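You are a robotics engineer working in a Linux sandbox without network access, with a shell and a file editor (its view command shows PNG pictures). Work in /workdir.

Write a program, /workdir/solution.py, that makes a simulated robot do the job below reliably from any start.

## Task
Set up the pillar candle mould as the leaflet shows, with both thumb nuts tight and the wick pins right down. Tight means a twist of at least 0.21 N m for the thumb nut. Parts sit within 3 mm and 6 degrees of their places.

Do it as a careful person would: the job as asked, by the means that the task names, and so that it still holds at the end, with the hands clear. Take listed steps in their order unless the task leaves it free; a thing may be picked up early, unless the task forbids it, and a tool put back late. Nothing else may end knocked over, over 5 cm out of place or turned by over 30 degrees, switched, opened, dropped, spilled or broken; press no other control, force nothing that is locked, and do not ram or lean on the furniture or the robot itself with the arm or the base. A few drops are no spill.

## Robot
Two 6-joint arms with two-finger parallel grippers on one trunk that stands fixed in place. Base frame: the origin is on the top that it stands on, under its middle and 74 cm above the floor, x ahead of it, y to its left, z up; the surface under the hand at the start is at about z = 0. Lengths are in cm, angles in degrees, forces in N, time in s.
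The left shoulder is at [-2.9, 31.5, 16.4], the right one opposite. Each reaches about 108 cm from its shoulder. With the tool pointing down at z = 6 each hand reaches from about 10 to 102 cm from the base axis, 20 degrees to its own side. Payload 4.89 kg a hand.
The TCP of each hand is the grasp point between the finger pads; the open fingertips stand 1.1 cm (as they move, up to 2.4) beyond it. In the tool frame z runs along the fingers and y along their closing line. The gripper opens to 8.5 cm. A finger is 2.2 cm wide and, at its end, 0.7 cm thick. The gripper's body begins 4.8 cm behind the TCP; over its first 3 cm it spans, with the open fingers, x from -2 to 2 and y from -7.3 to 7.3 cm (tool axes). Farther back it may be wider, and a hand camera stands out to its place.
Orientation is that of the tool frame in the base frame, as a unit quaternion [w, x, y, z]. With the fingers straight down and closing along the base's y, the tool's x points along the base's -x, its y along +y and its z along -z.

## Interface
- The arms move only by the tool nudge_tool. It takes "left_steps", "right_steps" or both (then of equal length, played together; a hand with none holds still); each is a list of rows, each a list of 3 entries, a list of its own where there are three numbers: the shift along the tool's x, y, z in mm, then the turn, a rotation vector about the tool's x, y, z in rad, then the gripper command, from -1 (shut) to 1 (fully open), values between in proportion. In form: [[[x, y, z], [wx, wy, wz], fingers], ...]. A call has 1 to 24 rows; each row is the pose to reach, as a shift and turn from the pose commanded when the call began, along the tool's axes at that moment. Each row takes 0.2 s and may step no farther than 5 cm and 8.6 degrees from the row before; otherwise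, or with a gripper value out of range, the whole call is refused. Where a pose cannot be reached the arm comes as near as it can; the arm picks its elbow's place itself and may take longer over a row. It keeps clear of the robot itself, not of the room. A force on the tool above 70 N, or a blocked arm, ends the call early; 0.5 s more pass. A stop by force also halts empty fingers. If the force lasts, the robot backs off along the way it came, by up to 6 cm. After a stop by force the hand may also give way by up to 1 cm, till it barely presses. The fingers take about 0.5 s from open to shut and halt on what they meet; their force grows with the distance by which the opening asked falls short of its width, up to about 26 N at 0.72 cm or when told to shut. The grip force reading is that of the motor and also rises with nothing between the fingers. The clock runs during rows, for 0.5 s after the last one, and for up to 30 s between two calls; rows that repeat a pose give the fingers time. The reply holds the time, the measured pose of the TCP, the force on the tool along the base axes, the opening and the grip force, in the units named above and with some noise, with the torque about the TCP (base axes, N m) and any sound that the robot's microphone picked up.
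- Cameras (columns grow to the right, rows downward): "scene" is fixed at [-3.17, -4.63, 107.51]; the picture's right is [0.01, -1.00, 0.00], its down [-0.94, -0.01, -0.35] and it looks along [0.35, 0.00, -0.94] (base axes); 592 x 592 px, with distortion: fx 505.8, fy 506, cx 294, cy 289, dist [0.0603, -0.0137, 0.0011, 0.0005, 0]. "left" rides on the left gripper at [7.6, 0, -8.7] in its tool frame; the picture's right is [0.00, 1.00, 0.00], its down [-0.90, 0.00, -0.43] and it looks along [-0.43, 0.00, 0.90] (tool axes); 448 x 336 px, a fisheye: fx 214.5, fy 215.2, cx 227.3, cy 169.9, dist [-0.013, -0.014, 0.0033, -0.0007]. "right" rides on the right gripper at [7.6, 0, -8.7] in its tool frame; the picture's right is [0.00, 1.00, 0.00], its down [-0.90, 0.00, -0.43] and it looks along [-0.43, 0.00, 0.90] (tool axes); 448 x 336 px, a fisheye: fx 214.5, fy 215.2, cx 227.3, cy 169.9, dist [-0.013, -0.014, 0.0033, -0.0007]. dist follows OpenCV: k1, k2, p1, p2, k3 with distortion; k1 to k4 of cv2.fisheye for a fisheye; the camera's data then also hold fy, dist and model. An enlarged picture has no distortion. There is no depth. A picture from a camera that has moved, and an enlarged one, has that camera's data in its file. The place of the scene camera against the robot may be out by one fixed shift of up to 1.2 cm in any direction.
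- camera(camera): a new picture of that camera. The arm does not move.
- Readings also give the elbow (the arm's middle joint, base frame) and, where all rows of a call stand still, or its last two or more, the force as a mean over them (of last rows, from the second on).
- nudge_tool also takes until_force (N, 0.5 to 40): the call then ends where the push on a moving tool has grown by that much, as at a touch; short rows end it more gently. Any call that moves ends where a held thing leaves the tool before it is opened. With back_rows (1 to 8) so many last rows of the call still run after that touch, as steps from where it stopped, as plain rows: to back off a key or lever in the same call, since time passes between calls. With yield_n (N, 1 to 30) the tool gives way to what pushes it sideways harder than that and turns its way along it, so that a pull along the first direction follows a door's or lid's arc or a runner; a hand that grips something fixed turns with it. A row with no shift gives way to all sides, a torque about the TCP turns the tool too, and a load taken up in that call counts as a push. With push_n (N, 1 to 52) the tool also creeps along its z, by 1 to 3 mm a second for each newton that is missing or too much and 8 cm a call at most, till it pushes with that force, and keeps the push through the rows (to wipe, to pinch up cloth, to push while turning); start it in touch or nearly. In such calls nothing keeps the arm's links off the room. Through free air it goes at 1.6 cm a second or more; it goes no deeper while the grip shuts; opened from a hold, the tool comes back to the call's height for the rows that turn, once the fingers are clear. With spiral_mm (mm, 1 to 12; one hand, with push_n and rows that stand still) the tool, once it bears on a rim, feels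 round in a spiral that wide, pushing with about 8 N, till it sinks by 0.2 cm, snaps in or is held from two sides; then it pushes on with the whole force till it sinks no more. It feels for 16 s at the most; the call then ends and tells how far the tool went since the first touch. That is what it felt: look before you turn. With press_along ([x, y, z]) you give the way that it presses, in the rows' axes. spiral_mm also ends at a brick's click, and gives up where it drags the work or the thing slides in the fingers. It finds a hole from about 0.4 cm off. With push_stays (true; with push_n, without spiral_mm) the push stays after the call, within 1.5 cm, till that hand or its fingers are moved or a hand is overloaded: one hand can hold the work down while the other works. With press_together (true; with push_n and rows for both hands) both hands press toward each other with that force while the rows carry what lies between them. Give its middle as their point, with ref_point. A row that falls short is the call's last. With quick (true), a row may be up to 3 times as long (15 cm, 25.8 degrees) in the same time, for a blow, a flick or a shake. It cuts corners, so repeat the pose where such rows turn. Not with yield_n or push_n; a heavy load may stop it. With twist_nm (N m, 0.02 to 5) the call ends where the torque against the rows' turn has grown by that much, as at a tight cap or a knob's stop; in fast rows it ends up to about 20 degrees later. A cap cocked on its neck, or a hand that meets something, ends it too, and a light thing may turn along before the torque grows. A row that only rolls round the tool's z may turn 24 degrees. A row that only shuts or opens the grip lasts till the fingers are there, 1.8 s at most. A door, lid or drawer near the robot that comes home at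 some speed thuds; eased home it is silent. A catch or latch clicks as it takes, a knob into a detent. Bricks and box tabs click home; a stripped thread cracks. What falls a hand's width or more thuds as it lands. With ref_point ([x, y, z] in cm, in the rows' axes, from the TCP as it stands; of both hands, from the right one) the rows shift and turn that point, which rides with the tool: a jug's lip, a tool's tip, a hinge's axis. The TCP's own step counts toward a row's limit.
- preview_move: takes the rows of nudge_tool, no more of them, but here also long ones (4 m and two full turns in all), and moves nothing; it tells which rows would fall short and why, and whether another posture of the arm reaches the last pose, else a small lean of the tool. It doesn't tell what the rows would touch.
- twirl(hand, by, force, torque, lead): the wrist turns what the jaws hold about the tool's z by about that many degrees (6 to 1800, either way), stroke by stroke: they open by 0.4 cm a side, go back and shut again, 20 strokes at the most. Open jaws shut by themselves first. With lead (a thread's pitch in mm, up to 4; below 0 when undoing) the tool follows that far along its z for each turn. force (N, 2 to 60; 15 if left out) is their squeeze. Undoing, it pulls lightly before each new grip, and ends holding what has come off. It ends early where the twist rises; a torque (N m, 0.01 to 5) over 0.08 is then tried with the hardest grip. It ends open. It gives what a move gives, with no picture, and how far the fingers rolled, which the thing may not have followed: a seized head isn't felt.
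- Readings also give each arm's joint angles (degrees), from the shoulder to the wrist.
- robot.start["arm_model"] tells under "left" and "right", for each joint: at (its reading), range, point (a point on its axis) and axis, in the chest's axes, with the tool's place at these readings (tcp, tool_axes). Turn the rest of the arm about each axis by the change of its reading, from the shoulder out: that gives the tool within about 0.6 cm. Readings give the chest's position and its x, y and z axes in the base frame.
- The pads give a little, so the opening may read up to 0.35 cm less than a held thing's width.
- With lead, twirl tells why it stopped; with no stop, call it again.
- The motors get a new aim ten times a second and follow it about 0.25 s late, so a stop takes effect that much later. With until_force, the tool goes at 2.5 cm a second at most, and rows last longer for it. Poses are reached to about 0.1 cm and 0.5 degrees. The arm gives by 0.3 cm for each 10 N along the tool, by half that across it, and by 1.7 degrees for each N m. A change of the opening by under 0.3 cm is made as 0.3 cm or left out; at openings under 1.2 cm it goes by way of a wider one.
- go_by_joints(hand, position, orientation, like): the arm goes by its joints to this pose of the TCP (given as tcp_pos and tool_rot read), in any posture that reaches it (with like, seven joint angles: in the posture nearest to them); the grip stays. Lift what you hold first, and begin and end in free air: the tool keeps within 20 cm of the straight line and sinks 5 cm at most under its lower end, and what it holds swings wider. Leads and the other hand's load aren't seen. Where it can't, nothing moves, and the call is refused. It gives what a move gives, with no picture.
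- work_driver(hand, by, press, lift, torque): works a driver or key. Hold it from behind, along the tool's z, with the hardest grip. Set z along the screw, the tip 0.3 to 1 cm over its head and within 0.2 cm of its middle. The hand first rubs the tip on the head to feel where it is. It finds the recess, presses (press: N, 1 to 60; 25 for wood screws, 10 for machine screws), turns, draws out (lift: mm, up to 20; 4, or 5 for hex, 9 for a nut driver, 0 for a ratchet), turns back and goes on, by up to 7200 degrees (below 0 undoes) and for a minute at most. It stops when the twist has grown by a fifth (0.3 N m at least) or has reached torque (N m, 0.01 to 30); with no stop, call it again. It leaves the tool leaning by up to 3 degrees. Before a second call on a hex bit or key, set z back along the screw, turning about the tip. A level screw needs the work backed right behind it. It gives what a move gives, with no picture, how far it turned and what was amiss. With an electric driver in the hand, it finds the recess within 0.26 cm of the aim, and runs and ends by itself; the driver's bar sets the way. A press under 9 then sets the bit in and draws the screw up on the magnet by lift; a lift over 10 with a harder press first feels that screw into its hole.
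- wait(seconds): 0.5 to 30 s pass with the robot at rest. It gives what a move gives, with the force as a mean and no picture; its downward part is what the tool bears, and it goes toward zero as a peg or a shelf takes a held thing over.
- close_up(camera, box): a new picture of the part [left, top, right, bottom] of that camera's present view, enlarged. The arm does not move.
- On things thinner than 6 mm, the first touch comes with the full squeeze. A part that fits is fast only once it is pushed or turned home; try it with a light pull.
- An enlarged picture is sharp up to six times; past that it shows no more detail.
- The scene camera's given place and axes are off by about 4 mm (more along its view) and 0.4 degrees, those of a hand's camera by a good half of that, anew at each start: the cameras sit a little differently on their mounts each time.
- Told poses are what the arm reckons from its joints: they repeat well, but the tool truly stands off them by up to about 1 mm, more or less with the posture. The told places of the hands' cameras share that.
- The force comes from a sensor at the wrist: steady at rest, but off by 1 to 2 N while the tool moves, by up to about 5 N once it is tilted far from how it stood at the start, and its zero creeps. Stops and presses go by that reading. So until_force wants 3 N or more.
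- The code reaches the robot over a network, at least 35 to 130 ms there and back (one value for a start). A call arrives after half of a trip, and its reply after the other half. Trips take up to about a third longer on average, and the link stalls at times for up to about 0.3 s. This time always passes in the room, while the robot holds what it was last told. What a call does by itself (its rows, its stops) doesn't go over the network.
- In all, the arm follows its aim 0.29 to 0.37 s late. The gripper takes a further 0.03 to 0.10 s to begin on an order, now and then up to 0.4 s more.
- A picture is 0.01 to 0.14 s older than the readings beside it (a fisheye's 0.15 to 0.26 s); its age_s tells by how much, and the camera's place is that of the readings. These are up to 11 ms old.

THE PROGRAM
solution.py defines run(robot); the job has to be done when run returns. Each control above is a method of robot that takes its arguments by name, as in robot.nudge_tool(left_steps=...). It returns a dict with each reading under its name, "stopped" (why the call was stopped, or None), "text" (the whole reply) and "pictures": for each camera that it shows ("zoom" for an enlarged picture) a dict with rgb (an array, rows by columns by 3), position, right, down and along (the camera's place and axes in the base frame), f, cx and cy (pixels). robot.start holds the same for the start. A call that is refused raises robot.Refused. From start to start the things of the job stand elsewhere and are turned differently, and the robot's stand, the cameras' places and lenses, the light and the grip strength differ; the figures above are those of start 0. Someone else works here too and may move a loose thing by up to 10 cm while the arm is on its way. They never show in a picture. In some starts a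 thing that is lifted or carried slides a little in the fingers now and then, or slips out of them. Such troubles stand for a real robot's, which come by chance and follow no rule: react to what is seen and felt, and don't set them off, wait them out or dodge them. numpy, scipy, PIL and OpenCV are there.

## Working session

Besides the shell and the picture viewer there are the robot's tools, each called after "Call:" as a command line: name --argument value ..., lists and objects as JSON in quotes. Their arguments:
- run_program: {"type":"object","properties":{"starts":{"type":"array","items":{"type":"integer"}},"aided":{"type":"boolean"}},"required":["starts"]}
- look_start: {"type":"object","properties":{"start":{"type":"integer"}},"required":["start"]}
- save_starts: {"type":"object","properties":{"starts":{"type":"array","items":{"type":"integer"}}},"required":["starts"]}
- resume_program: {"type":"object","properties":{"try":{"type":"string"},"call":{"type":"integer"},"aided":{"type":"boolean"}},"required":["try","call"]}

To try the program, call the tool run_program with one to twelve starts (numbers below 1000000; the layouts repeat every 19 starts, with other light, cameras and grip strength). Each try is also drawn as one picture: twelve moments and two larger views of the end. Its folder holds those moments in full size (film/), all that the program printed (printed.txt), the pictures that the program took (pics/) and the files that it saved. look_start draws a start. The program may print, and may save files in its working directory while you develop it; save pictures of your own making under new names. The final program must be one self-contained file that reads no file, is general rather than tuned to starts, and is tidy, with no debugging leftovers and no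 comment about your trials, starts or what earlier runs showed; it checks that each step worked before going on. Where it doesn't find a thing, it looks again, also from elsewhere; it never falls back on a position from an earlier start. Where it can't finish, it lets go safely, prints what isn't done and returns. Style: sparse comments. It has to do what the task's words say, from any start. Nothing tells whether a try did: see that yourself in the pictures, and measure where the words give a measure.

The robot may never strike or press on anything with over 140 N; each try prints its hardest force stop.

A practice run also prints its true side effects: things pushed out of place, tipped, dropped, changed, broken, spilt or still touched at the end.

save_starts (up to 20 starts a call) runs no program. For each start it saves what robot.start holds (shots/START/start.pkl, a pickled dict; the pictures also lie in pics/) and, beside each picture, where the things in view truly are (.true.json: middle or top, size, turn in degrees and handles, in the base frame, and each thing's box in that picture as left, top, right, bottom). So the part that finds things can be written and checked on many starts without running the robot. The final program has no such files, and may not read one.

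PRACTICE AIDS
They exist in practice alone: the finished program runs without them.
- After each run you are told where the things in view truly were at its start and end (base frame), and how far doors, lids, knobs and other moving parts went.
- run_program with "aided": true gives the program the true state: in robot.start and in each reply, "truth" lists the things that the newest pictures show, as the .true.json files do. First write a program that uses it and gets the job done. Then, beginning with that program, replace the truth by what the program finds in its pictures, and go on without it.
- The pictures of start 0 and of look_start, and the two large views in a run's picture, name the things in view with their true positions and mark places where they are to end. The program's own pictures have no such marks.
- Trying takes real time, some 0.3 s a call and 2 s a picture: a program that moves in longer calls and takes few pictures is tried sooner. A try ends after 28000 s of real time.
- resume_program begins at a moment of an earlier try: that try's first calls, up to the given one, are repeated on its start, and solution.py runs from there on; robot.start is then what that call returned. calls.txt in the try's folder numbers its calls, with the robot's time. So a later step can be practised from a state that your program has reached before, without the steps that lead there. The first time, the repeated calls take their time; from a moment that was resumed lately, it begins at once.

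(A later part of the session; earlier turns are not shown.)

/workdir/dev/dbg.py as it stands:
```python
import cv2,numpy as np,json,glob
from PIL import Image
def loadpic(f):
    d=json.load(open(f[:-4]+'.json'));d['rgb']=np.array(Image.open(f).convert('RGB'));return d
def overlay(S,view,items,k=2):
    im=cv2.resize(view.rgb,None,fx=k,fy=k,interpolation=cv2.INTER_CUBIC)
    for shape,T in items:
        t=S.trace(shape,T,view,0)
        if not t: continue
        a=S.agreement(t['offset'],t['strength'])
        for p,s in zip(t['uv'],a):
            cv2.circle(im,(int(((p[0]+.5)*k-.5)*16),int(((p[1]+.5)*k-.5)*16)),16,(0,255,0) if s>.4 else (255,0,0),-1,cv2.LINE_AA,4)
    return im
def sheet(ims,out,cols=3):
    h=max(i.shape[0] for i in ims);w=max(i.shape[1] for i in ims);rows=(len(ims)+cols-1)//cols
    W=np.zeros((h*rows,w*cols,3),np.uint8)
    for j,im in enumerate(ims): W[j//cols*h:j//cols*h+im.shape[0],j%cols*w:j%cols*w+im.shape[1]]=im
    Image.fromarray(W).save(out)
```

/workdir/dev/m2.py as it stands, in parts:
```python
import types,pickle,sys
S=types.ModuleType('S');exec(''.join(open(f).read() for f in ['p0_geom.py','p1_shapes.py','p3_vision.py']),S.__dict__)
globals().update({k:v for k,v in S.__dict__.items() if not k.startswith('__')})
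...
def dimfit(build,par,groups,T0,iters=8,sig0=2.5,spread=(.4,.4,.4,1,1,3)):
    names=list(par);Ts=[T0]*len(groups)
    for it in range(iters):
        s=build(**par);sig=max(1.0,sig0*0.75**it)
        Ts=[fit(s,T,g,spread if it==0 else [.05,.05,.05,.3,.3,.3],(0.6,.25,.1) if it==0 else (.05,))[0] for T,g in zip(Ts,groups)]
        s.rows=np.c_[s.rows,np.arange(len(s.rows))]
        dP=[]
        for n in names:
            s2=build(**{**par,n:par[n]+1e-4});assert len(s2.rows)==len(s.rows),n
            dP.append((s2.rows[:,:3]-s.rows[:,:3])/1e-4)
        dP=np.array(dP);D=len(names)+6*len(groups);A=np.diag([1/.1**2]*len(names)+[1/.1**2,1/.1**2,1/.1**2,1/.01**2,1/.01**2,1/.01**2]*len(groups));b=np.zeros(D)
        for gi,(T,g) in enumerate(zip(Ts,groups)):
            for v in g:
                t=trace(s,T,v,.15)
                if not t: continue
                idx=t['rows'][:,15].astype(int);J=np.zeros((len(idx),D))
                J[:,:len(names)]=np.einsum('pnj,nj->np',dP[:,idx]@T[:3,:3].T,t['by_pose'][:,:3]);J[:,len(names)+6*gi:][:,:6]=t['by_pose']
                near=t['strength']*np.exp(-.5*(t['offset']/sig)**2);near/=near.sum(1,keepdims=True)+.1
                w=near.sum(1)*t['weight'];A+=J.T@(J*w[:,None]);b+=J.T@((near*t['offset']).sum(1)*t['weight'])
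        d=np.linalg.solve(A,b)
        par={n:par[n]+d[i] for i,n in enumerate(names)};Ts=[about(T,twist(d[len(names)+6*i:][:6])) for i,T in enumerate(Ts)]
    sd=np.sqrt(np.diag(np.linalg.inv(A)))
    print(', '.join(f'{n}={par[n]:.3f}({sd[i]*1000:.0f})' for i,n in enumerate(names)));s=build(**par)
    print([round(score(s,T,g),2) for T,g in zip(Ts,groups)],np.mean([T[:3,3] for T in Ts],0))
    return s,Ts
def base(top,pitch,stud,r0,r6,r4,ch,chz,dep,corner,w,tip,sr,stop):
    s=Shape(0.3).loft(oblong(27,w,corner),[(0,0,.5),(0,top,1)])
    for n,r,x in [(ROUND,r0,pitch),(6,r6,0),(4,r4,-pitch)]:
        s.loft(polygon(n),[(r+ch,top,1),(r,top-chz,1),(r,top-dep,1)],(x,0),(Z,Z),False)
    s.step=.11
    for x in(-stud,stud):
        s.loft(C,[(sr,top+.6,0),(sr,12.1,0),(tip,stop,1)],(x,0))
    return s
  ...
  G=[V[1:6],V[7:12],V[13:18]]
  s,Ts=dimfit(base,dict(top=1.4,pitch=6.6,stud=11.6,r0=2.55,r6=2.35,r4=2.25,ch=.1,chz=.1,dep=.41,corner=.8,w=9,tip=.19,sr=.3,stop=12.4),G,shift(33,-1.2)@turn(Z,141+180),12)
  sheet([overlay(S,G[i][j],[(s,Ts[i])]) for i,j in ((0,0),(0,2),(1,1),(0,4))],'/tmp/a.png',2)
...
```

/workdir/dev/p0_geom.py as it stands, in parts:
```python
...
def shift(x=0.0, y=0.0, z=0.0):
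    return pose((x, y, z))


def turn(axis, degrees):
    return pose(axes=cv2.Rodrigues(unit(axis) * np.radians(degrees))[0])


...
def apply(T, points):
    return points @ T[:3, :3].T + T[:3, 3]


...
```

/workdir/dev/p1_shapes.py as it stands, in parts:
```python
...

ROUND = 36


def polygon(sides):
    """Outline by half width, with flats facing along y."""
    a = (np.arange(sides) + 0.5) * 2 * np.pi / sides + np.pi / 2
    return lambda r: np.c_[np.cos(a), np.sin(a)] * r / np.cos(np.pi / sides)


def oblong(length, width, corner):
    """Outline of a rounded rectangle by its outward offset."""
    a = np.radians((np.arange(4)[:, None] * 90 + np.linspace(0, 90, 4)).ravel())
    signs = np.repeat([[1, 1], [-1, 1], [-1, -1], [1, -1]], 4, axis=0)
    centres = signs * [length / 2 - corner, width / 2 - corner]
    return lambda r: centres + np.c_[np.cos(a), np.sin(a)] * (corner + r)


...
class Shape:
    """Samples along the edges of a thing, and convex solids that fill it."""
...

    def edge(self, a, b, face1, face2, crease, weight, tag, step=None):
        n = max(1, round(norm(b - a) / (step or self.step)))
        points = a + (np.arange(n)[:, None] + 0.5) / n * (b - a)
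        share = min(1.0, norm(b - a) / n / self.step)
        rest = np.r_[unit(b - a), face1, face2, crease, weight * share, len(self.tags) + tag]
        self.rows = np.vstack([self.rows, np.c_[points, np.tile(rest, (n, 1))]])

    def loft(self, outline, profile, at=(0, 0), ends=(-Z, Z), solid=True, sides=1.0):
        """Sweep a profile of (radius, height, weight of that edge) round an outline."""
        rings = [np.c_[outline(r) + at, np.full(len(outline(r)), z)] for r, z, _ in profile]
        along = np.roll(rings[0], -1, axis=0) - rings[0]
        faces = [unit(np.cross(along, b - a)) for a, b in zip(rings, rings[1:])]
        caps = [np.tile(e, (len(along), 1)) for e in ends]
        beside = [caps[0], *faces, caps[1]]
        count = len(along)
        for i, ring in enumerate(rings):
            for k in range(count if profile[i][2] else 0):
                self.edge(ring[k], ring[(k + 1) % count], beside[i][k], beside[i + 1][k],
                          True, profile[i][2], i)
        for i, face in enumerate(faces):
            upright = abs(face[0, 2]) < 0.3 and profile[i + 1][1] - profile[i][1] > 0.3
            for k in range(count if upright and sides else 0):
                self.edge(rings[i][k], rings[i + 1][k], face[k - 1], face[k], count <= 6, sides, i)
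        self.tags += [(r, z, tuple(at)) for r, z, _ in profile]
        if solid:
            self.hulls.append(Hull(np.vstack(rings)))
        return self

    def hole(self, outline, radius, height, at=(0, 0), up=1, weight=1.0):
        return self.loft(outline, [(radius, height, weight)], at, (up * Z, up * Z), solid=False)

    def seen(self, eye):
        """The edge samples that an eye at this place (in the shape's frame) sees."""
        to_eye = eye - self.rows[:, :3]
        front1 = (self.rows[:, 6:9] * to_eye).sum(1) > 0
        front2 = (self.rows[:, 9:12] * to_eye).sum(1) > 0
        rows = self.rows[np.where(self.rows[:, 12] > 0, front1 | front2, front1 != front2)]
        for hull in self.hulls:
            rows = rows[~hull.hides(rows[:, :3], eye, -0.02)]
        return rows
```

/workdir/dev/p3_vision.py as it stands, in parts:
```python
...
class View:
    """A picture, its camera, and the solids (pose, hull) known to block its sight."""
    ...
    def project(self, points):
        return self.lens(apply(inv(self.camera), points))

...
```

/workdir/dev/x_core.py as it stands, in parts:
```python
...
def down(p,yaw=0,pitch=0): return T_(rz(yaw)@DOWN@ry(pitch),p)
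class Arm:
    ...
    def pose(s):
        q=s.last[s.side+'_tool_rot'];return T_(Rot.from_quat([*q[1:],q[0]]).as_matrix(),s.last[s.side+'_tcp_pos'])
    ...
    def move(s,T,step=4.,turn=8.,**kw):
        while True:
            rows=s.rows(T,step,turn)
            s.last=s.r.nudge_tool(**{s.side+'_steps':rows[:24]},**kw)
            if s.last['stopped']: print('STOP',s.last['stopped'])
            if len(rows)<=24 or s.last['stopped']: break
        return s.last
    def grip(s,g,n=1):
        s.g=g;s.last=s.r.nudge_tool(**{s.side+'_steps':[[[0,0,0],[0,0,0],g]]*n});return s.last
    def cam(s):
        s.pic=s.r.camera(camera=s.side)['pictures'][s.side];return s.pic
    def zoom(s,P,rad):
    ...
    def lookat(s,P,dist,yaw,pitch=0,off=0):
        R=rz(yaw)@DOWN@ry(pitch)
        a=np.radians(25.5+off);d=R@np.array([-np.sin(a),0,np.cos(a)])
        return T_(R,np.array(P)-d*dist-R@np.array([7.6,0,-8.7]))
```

View /tmp/b.png

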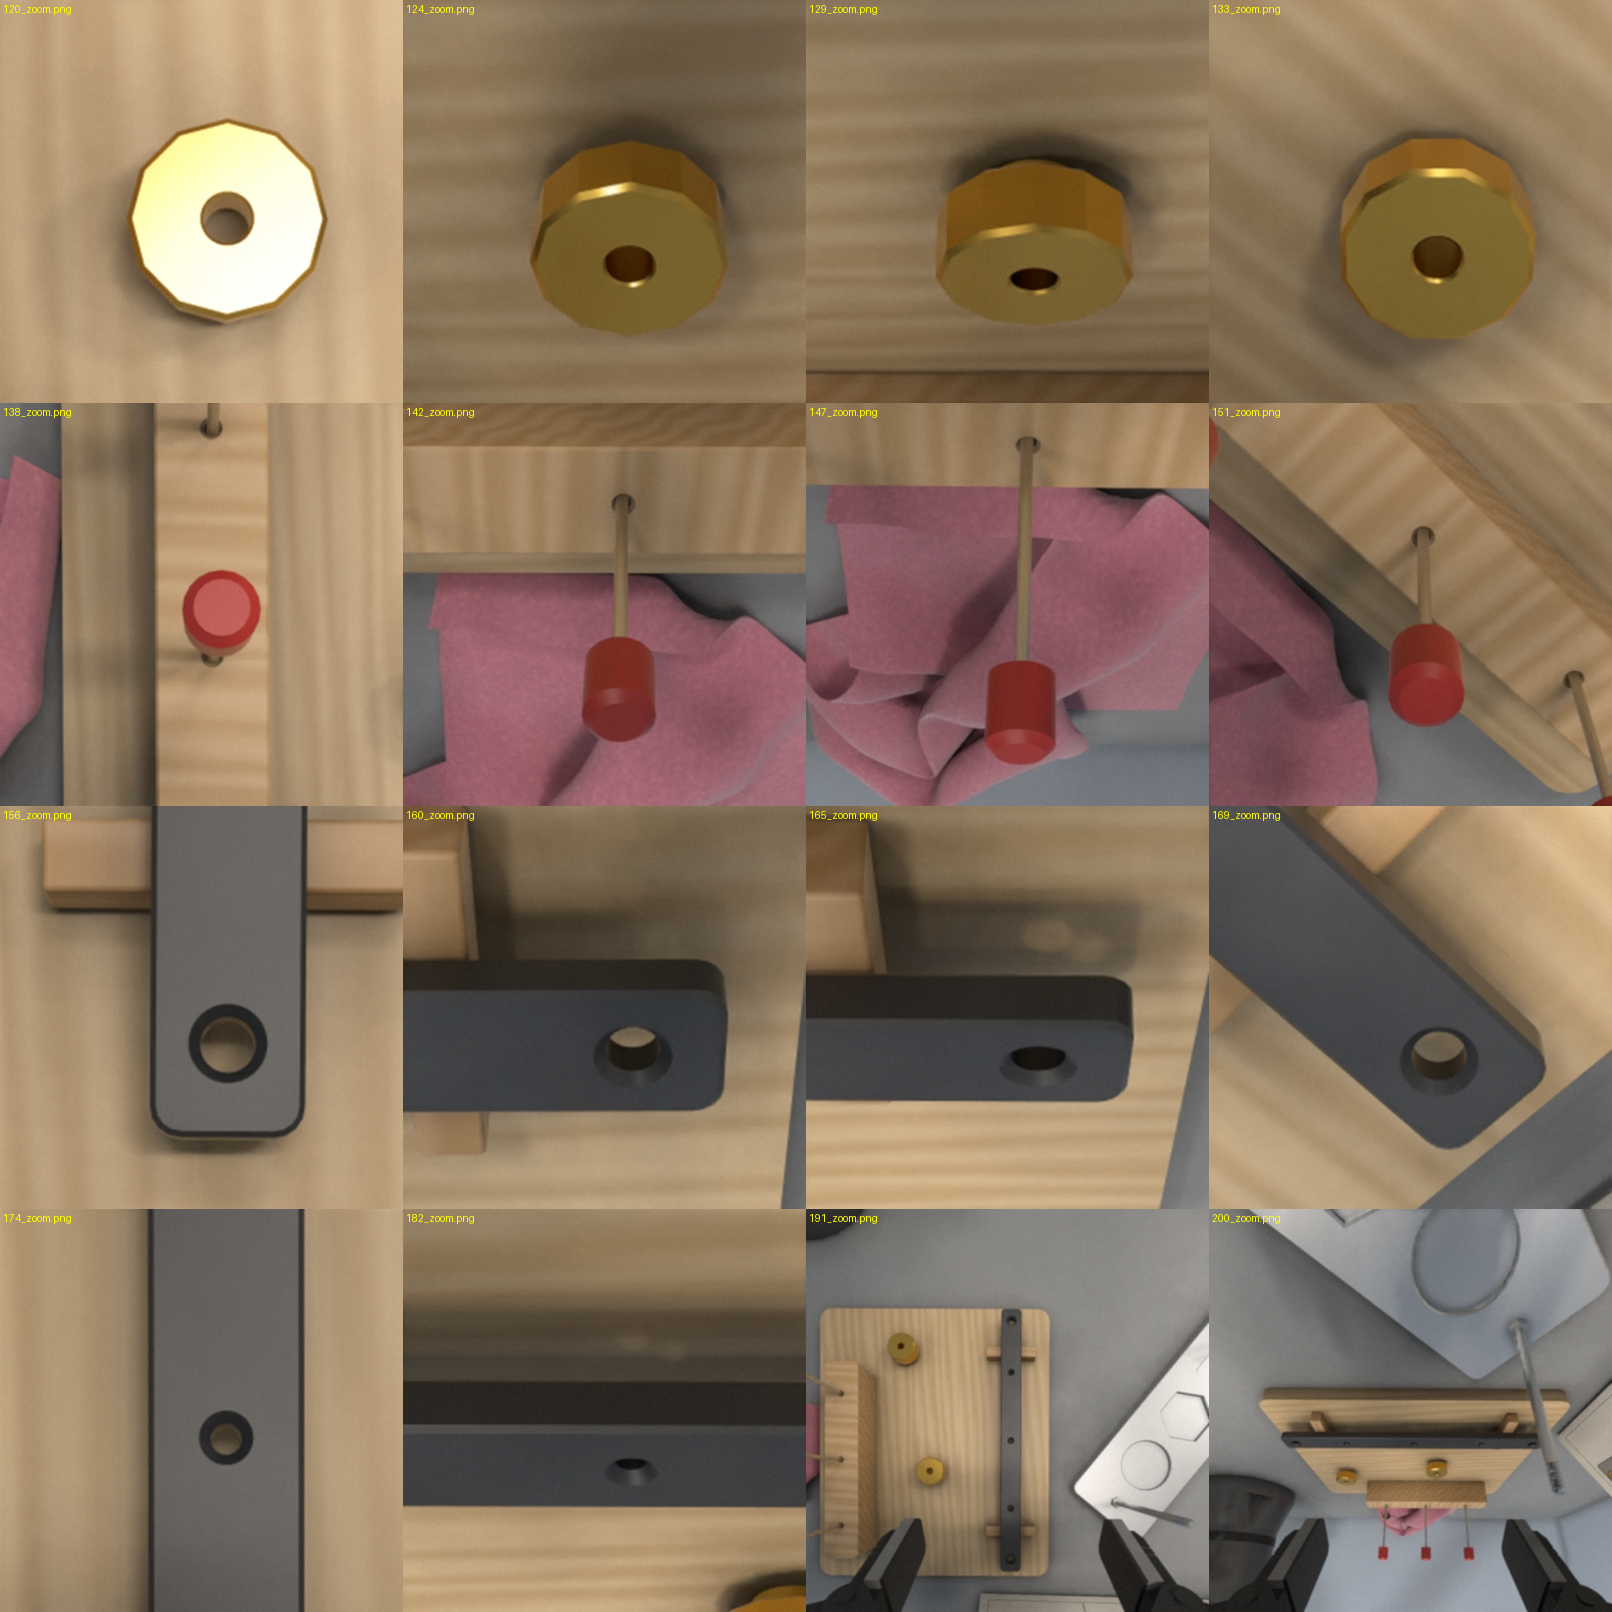

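```bash
cd /workdir/dev && python3 - <<'E'
s=open('p1_shapes.py').read()
s=s.replace("""                self.edge(ring[k], ring[(k + 1) % count], beside[i][k], beside[i + 1][k],
                          True, profile[i][2], i)""","""                a, b = beside[i][k], beside[i + 1][k]
                sort = HOLLOW if np.cross(a, b) @ along[k] > 1e-6 else CREASE
                self.edge(ring[k], ring[(k + 1) % count], a, b, sort, profile[i][2], i)""")
s=s.replace("face[k - 1], face[k], count <= 6, sides, i)","face[k - 1], face[k],\n                          CREASE if count <= 6 else SMOOTH, sides, i)")
s=s.replace("ROUND = 36\n","ROUND = 36\nSMOOTH, CREASE, HOLLOW = range(3)\n")
s=s.replace("rows = self.rows[np.where(self.rows[:, 12] > 0, front1 | front2, front1 != front2)]","""shows = [front1 != front2, front1 | front2, front1 & front2]
        rows = self.rows[np.choose(self.rows[:, 12].astype(int), shows)]""")
s=s.replace("face2, crease, weight","face2, sort, weight").replace("face1, face2, crease, weight * share","face1, face2, sort, weight * share")
open('p1_shapes.py','w').write(s)
s=open('m2.py').read()
s=s.replace("""s2=build(**{**par,n:par[n]+1e-4});assert len(s2.rows)==len(s.rows),n
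            dP.append((s2.rows[:,:3]-s.rows[:,:3])/1e-4)""","""for e in (1e-5,-1e-5):
                s2=build(**{**par,n:par[n]+e})
                if len(s2.rows)==len(s.rows): break
            dP.append((s2.rows[:,:3]-s.rows[:,:3])/e)""")
s=s.replace("def base(top,pitch,stud,r0,r6,r4,ch,chz,dep,corner,w,tip,sr,stop):","def base(top,c,l,stud,r0,r6,r4,ch,chz,dep,corner,w,tip,sr,stop,pitch=6.6):")
s=s.replace("loft(oblong(27,w,corner),[(0,0,.5),(0,top,1)])","loft(oblong(l,w,corner),[(c,0,.5),(c,top-c,.5),(0,top,1)],solid=False)")
s=s.replace("dict(top=1.4,pitch=6.6,","dict(top=1.6,c=.07,l=26.86,").replace("w=9,","w=8.86,")
open('m2.py','w').write(s)
E
time python3 m2.py
```

```text
top=1.546(34), c=-0.016(45), l=26.854(85), stud=11.593(5), r0=2.531(2), r6=2.346(2), r4=2.247(1), ch=0.099(2), chz=0.105(7), dep=0.359(9), corner=0.635(65), w=8.900(88), tip=0.201(2), sr=0.276(1), stop=12.402(34)
[0.82, 0.86, 0.84] [32.807 -1.336  0.178]
fl=0.425(11), plug=1.961(1), top=1.762(1), chz=1.443(12), fun=0.695(2), h=1.763(13)
[0.83, 0.88, 0.79, 0.88] [46.205 31.108  1.578]
fl=0.424(11), plug=2.058(1), top=1.862(1), chz=1.434(12), fun=0.693(2), h=1.765(13)
[0.91, 0.86, 0.85, 0.86] [47.525 40.391  1.585]
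fl=0.412(12), plug=2.259(1), top=2.059(2), chz=1.428(12), fun=0.699(2), h=1.749(13)
[0.81, 0.83, 0.83, 0.82] [24.013 29.314  1.423]
rin=2.031(2), h=8.123(37)
[0.9, 0.82, 0.71, 0.82] [36.107 40.782  1.763]
rin=2.134(2), h=8.239(35)
[0.9, 0.82, 0.77, 0.81] [35.588 31.985  1.615]
rin=2.323(2), h=8.487(37)
[0.93, 0.79, 0.75, 0.86] [18.284 16.903 -0.089]
real	0m19.399s
user	0m19.285s
sys	0m0.201s
```

View /tmp/b.png

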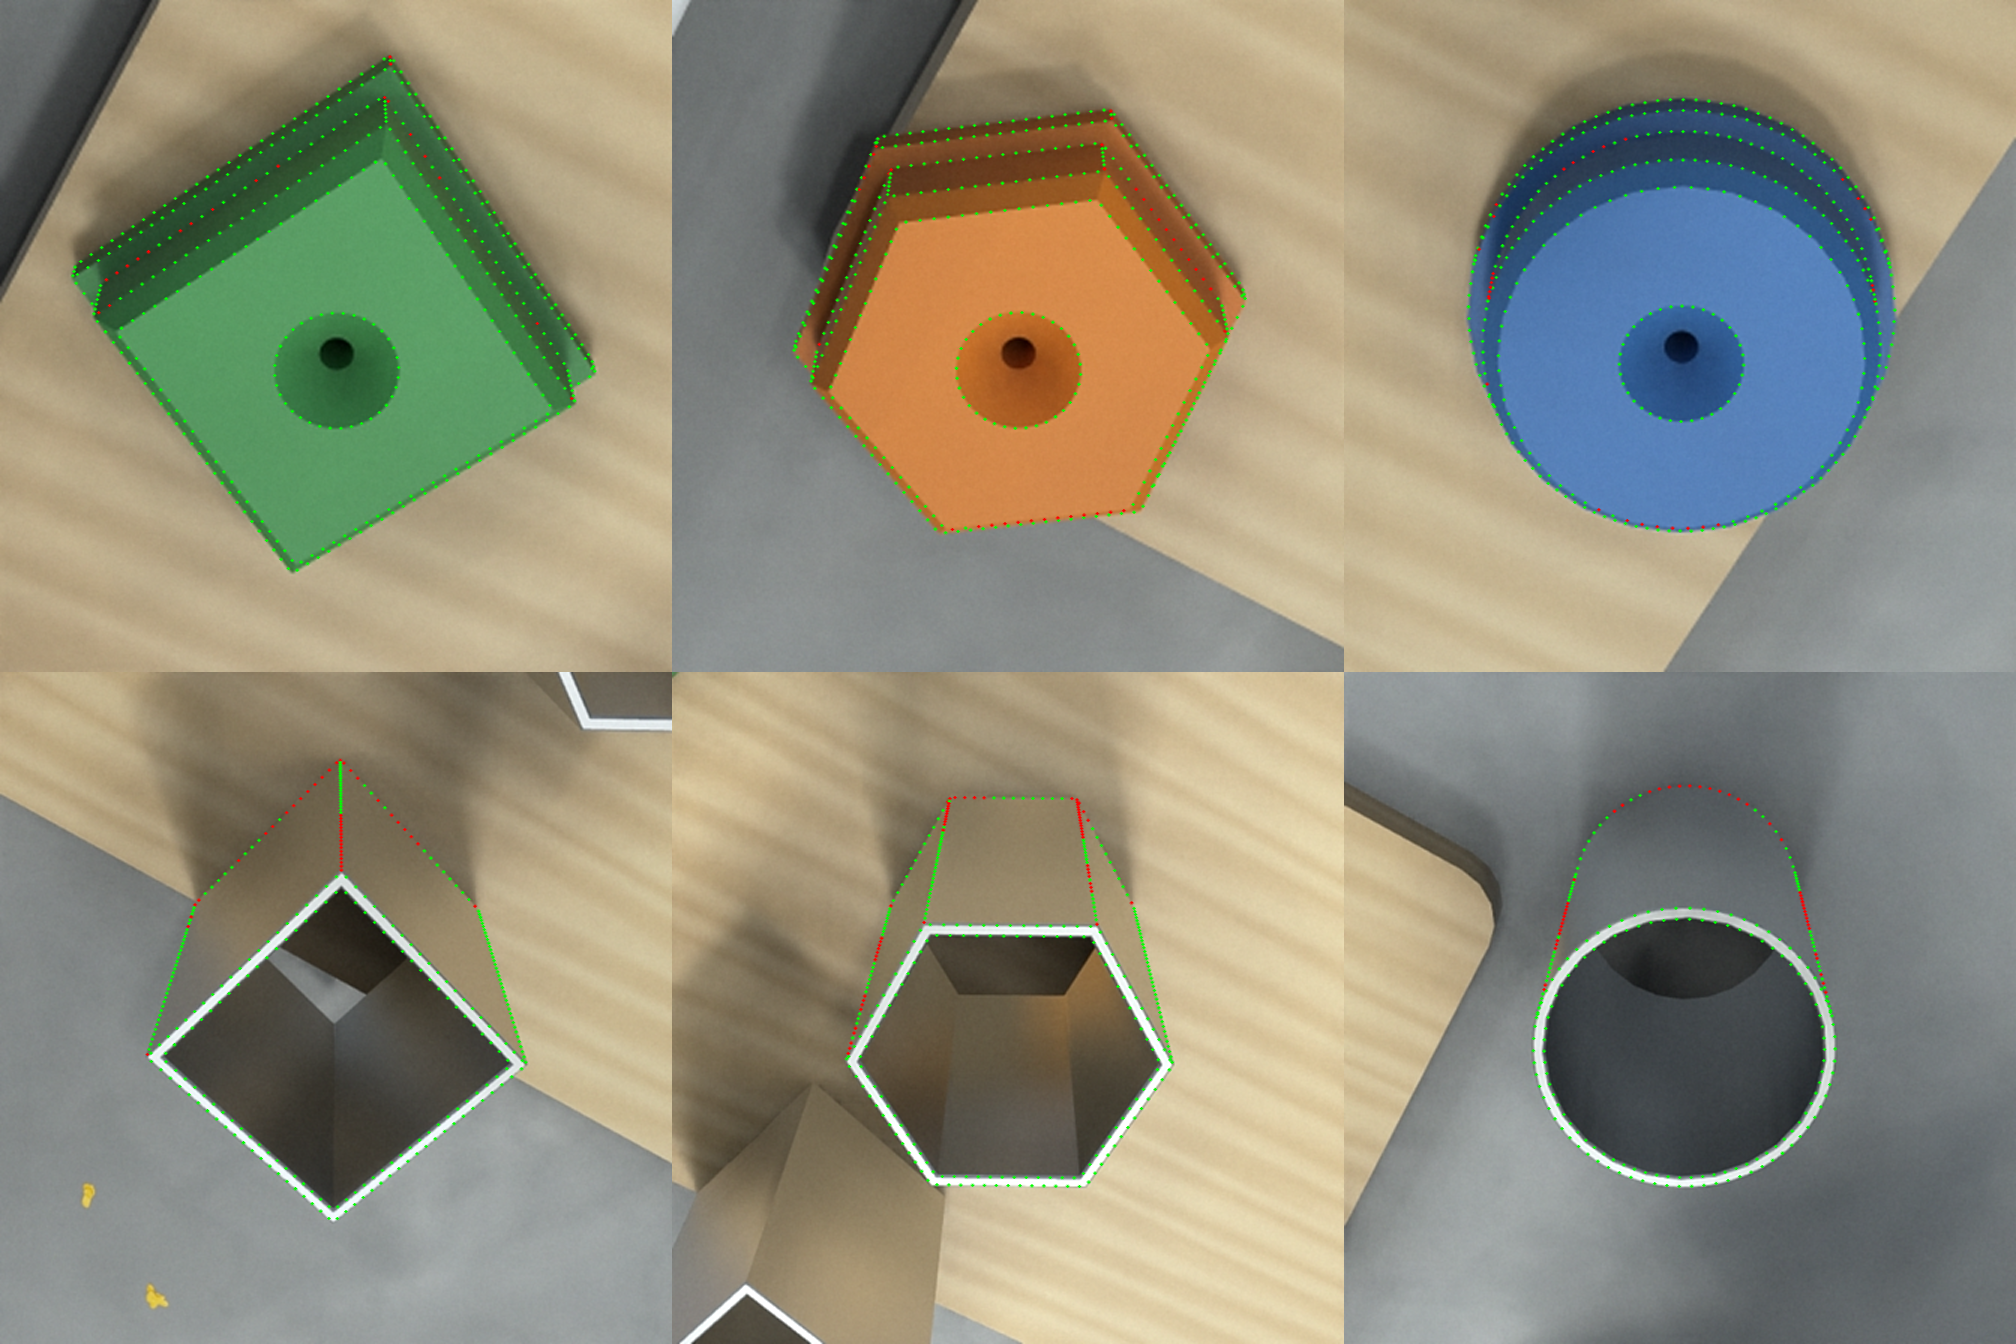

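```bash
cd /workdir/dev && cat > m3.py <<'E'
from m2 import *
log=pickle.load(open('../runs/005_start0/log.pkl','rb'))
def views(n): return [[View(z,mount)] for a,b,z in log if a==n]
ims=[]
def nut(r,c,z0,hole,col,h=1.6):
    s=Shape(.1).loft(C,[(col,0,.5),(col,z0,0)],sides=0).loft(polygon(12),[(r,z0,1),(r,h-c,1),(r-c,h,1)])
    return s.hole(C,hole,h)
G=views('nut');s,Ts=dimfit(nut,dict(r=1.36,c=.06,z0=.41,hole=.36,col=1.0),G,shift(38.8,-27.5,1.4)@turn(Z,15),10,3)
ims+=[overlay(S,G[i][0],[(s,Ts[i])],1) for i in (0,2)]
def pin(sr,z0,z1,top,r=.7):
    return Shape(.1).loft(C,[(sr,3.5,0),(sr,z0,0)]).loft(C,[(r,z0,1),(r,z1,1),(top,11.2,1)])
G=views('pin');s,Ts=dimfit(pin,dict(sr=.14,z0=9.4,z1=11.0,top=.5),G,shift(37.7,-34.9,1.6),10,3)
ims+=[overlay(S,G[i][0],[(s,Ts[i])],1) for i in (0,2)]
def bar(c,corner,big,bigin,small,smallin,l,w=2.0,h=.8):
    s=Shape(.1).loft(oblong(l,w,corner),[(0,0,1),(0,h-c,1),(-c,h,1)],solid=False)
    for x in (-11.6,11.6): s.loft(C,[(big,h,1),(bigin,h-(big-bigin),1)],(x,0),(Z,Z),False)
    for x in (-6.6,0,6.6): s.loft(C,[(small,h,1),(smallin,h-(small-smallin),1)],(x,0),(Z,Z),False)
    return s
G=[a+b for a,b in zip(views('barend'),[[]]*4)]+views('barmid')+views('bar');s,Ts=dimfit(bar,dict(c=.05,corner=.4,big=.5,bigin=.35,small=.35,smallin=.2,l=25.6),G,shift(35.8,-19.5,2.6),10,3)
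ims+=[overlay(S,G[i][0],[(s,Ts[i])],1) for i in (0,2)]
sheet(ims,'/tmp/b.png',3)
E
python3 m3.py; cat > x3.py <<'E'
def run(robot):
    L=Arm(robot,'left');R=Arm(robot,'right')
    log=[]
    P=np.array([33,8,25.])
    L.move(down(P,0))
    R.move(down([35,-30,35],0))
    R.move(down([35,-30,35],90))
    T=R.lookat(P+[0,0,7],42,90,-62,-10);print(T[:3,3]);R.move(T);robot.wait(seconds=1)
    for yaw,g in [(0,1),(0,-1),(90,-1),(90,-0.35),(90,0.1),(90,1),(-45,1)]:
        L.move(down(P,yaw));L.grip(g);L.last=robot.wait(seconds=1)
        z=R.zoom(P+[0,0,7],12);zl=L.cam();zz=robot.close_up(camera='left',box=[110,100,346,336])['pictures']['zoom']
        log.append((yaw,g,L.pose(),L.last['left_finger_gap'],z,zl,zz));print(g,L.last['left_finger_gap'],L.last['left_finger_force'])
    pickle.dump(log,open('log.pkl','wb'))
E
cat x_core.py x3.py > ../solution.py
```

```text
r=1.373(3), c=0.077(1), z0=0.548(4), hole=0.375(2), col=1.015(8)
[0.87, 0.72, 0.63, 0.72] [ 39.125 -27.595   1.382]
sr=0.150(2), z0=9.436(9), z1=10.965(6), top=0.511(2)
[0.9, 0.72, 0.77, 0.65] [ 38.2   -35.152   1.606]
c=0.077(1), corner=0.394(5), big=0.504(1), bigin=0.360(2), small=0.341(2), smallin=0.196(2), l=25.628(5)
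[0.89, 0.66, 0.65, 0.66, 0.95, 0.82, 0.78, 0.64, 0.74, 0.8, 0.67, 0.66] [ 36.127 -19.809   2.58 ]
```

View /tmp/b.png

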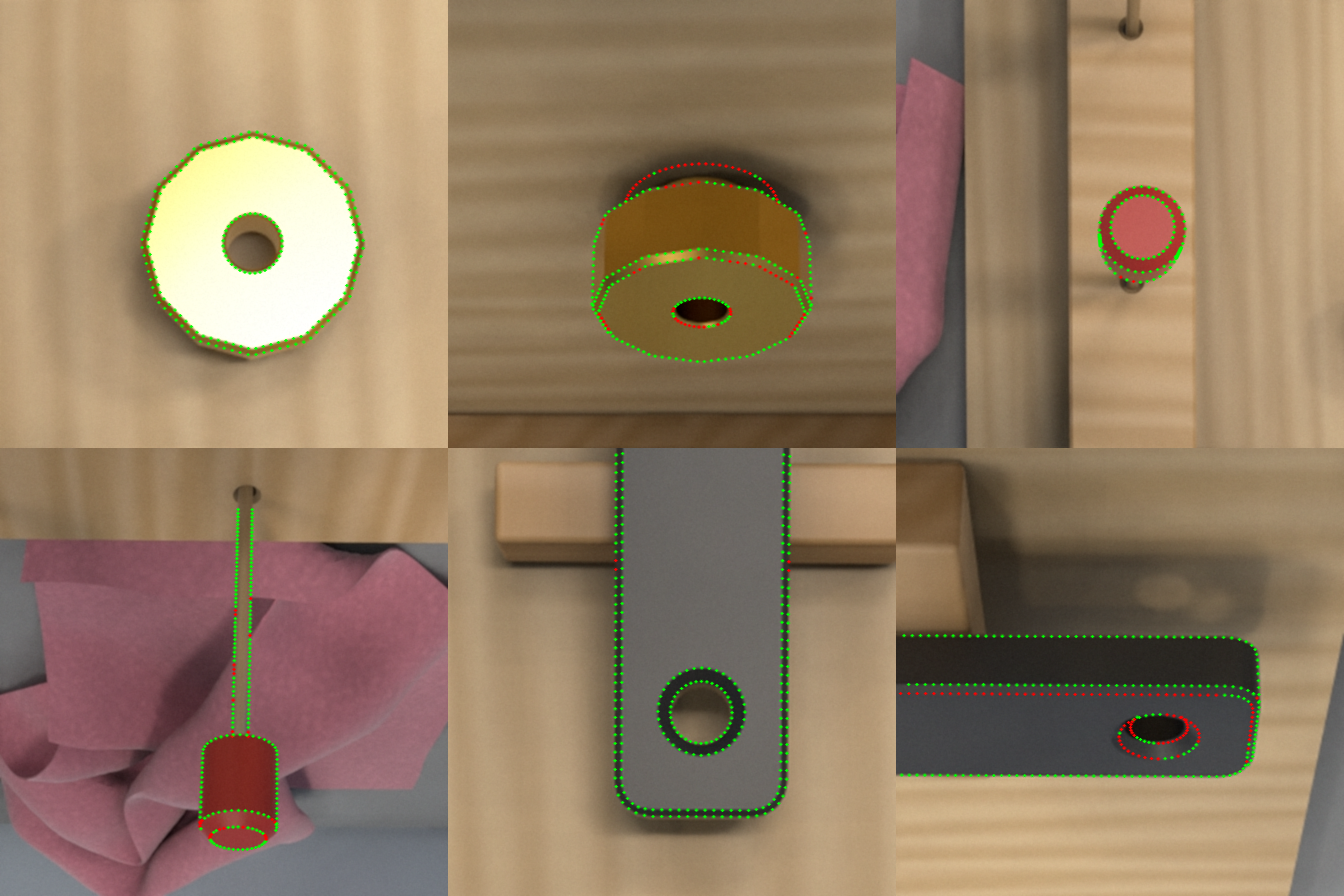

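Call:
run_program --starts '[0]'

```text
start 0: the program ran to its end; ended at 42 s after 47 calls; force stops 0; side effects: none; picture: runs/006_start0/film.png
truly, at the start (base frame, cm): mould base middle [33.0, -1.2, 6.2], turned 141.0 degrees; round seal middle [24.1, 29.5, 2.3], turned 164.0 degrees; round mould tube middle [18.4, 17.1, 4.3], turned 43.0 degrees; wick pin middle [31.7, -34.9, 7.2], turned -90.0 degrees; hexagonal seal middle [47.6, 40.6, 2.3], turned 97.0 degrees; hexagonal mould tube middle [35.7, 32.2, 5.7], turned 149.0 degrees; wick pin middle [37.7, -34.9, 7.2], turned -90.0 degrees; square seal middle [46.3, 31.3, 2.3], turned -116.0 degrees; square mould tube middle [36.2, 41.0, 5.7], turned 164.0 degrees; wick pin middle [43.7, -34.9, 7.2], turned -90.0 degrees; clamp bar middle [35.8, -19.5, 3.0], turned 0.0 degrees; thumb nut middle [26.5, -30.4, 2.2], turned 149.0 degrees; thumb nut middle [38.8, -27.5, 2.2], turned 90.0 degrees; napkin middle [35.8, -51.8, 1.6], its own corners [[33.5, -56.1, 0.1], [28.0, -50.7, 0.4], [31.8, -40.6, 2.8], [45.5, -58.1, 0.1]], 34% lying open; clamp board middle [35.8, -27.5, 2.5], turned -90.0 degrees; mould leaflet middle [62.2, -1.9, 13.3], turned -91.0 degrees
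truly, at the end (base frame, cm): mould base middle [33.0, -1.2, 6.2], turned 141.0 degrees; round seal middle [24.1, 29.5, 2.3], turned 164.0 degrees; round mould tube middle [18.4, 17.1, 4.3], turned 43.0 degrees; wick pin middle [31.7, -34.9, 7.2], turned -90.0 degrees; hexagonal seal middle [47.6, 40.6, 2.3], turned 97.0 degrees; hexagonal mould tube middle [35.7, 32.2, 5.7], turned 149.0 degrees; wick pin middle [37.7, -34.9, 7.2], turned -90.0 degrees; square seal middle [46.3, 31.3, 2.3], turned -116.0 degrees; square mould tube middle [36.2, 41.0, 5.7], turned 164.0 degrees; wick pin middle [43.7, -34.9, 7.2], turned -90.0 degrees; clamp bar middle [35.8, -19.5, 3.0], turned 0.0 degrees; thumb nut middle [26.5, -30.4, 2.2], turned 149.0 degrees; thumb nut middle [38.8, -27.5, 2.2], turned 90.0 degrees; tube board middle [35.8, 30.5, 0.7], turned -90.0 degrees; mould leaflet middle [62.2, -1.9, 13.3], turned -91.0 degrees; clamp board middle [35.8, -27.5, 2.5], turned -90.0 degrees
[ 33.         -21.75480436  43.71646289]
1 8.52 0.1
-1 0.0 20.1
-1 0.0 19.2
-0.35 2.8 0.1
0.1 4.68 0.0
1 8.48 0.1
1 8.48 0.0
```

```bash
cd /workdir/dev && cat > m4.py <<'E'
from m2 import *
log=pickle.load(open('../runs/006_start0/log.pkl','rb'))
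ims=[]
for yaw,g,T,gap,z,zl,zz in [log[i] for i in (0,1,2,3,4,5)]:
    v=View(z,mount);im=cv2.resize(v.rgb,None,fx=1.4,fy=1.4,interpolation=cv2.INTER_CUBIC);im=(255*(im/255.)**.55).astype(np.uint8)
    e=X if yaw==0 else Y
    for a in range(-10,13,2):
        for b in range(-18,4,2):
            u=(v.project(apply(T,a*e+b*Z))+.5)*1.4-.5;cv2.circle(im,tuple(int(x) for x in u),2,(255,0,0) if a and b else (0,255,0),-1)
    cv2.putText(im,f'{yaw} {gap}',(5,20),0,.6,(255,255,0),2);ims.append(im)
sheet(ims,'/tmp/b.png',3)
E
python3 m4.py
```

```text
(no output)
```

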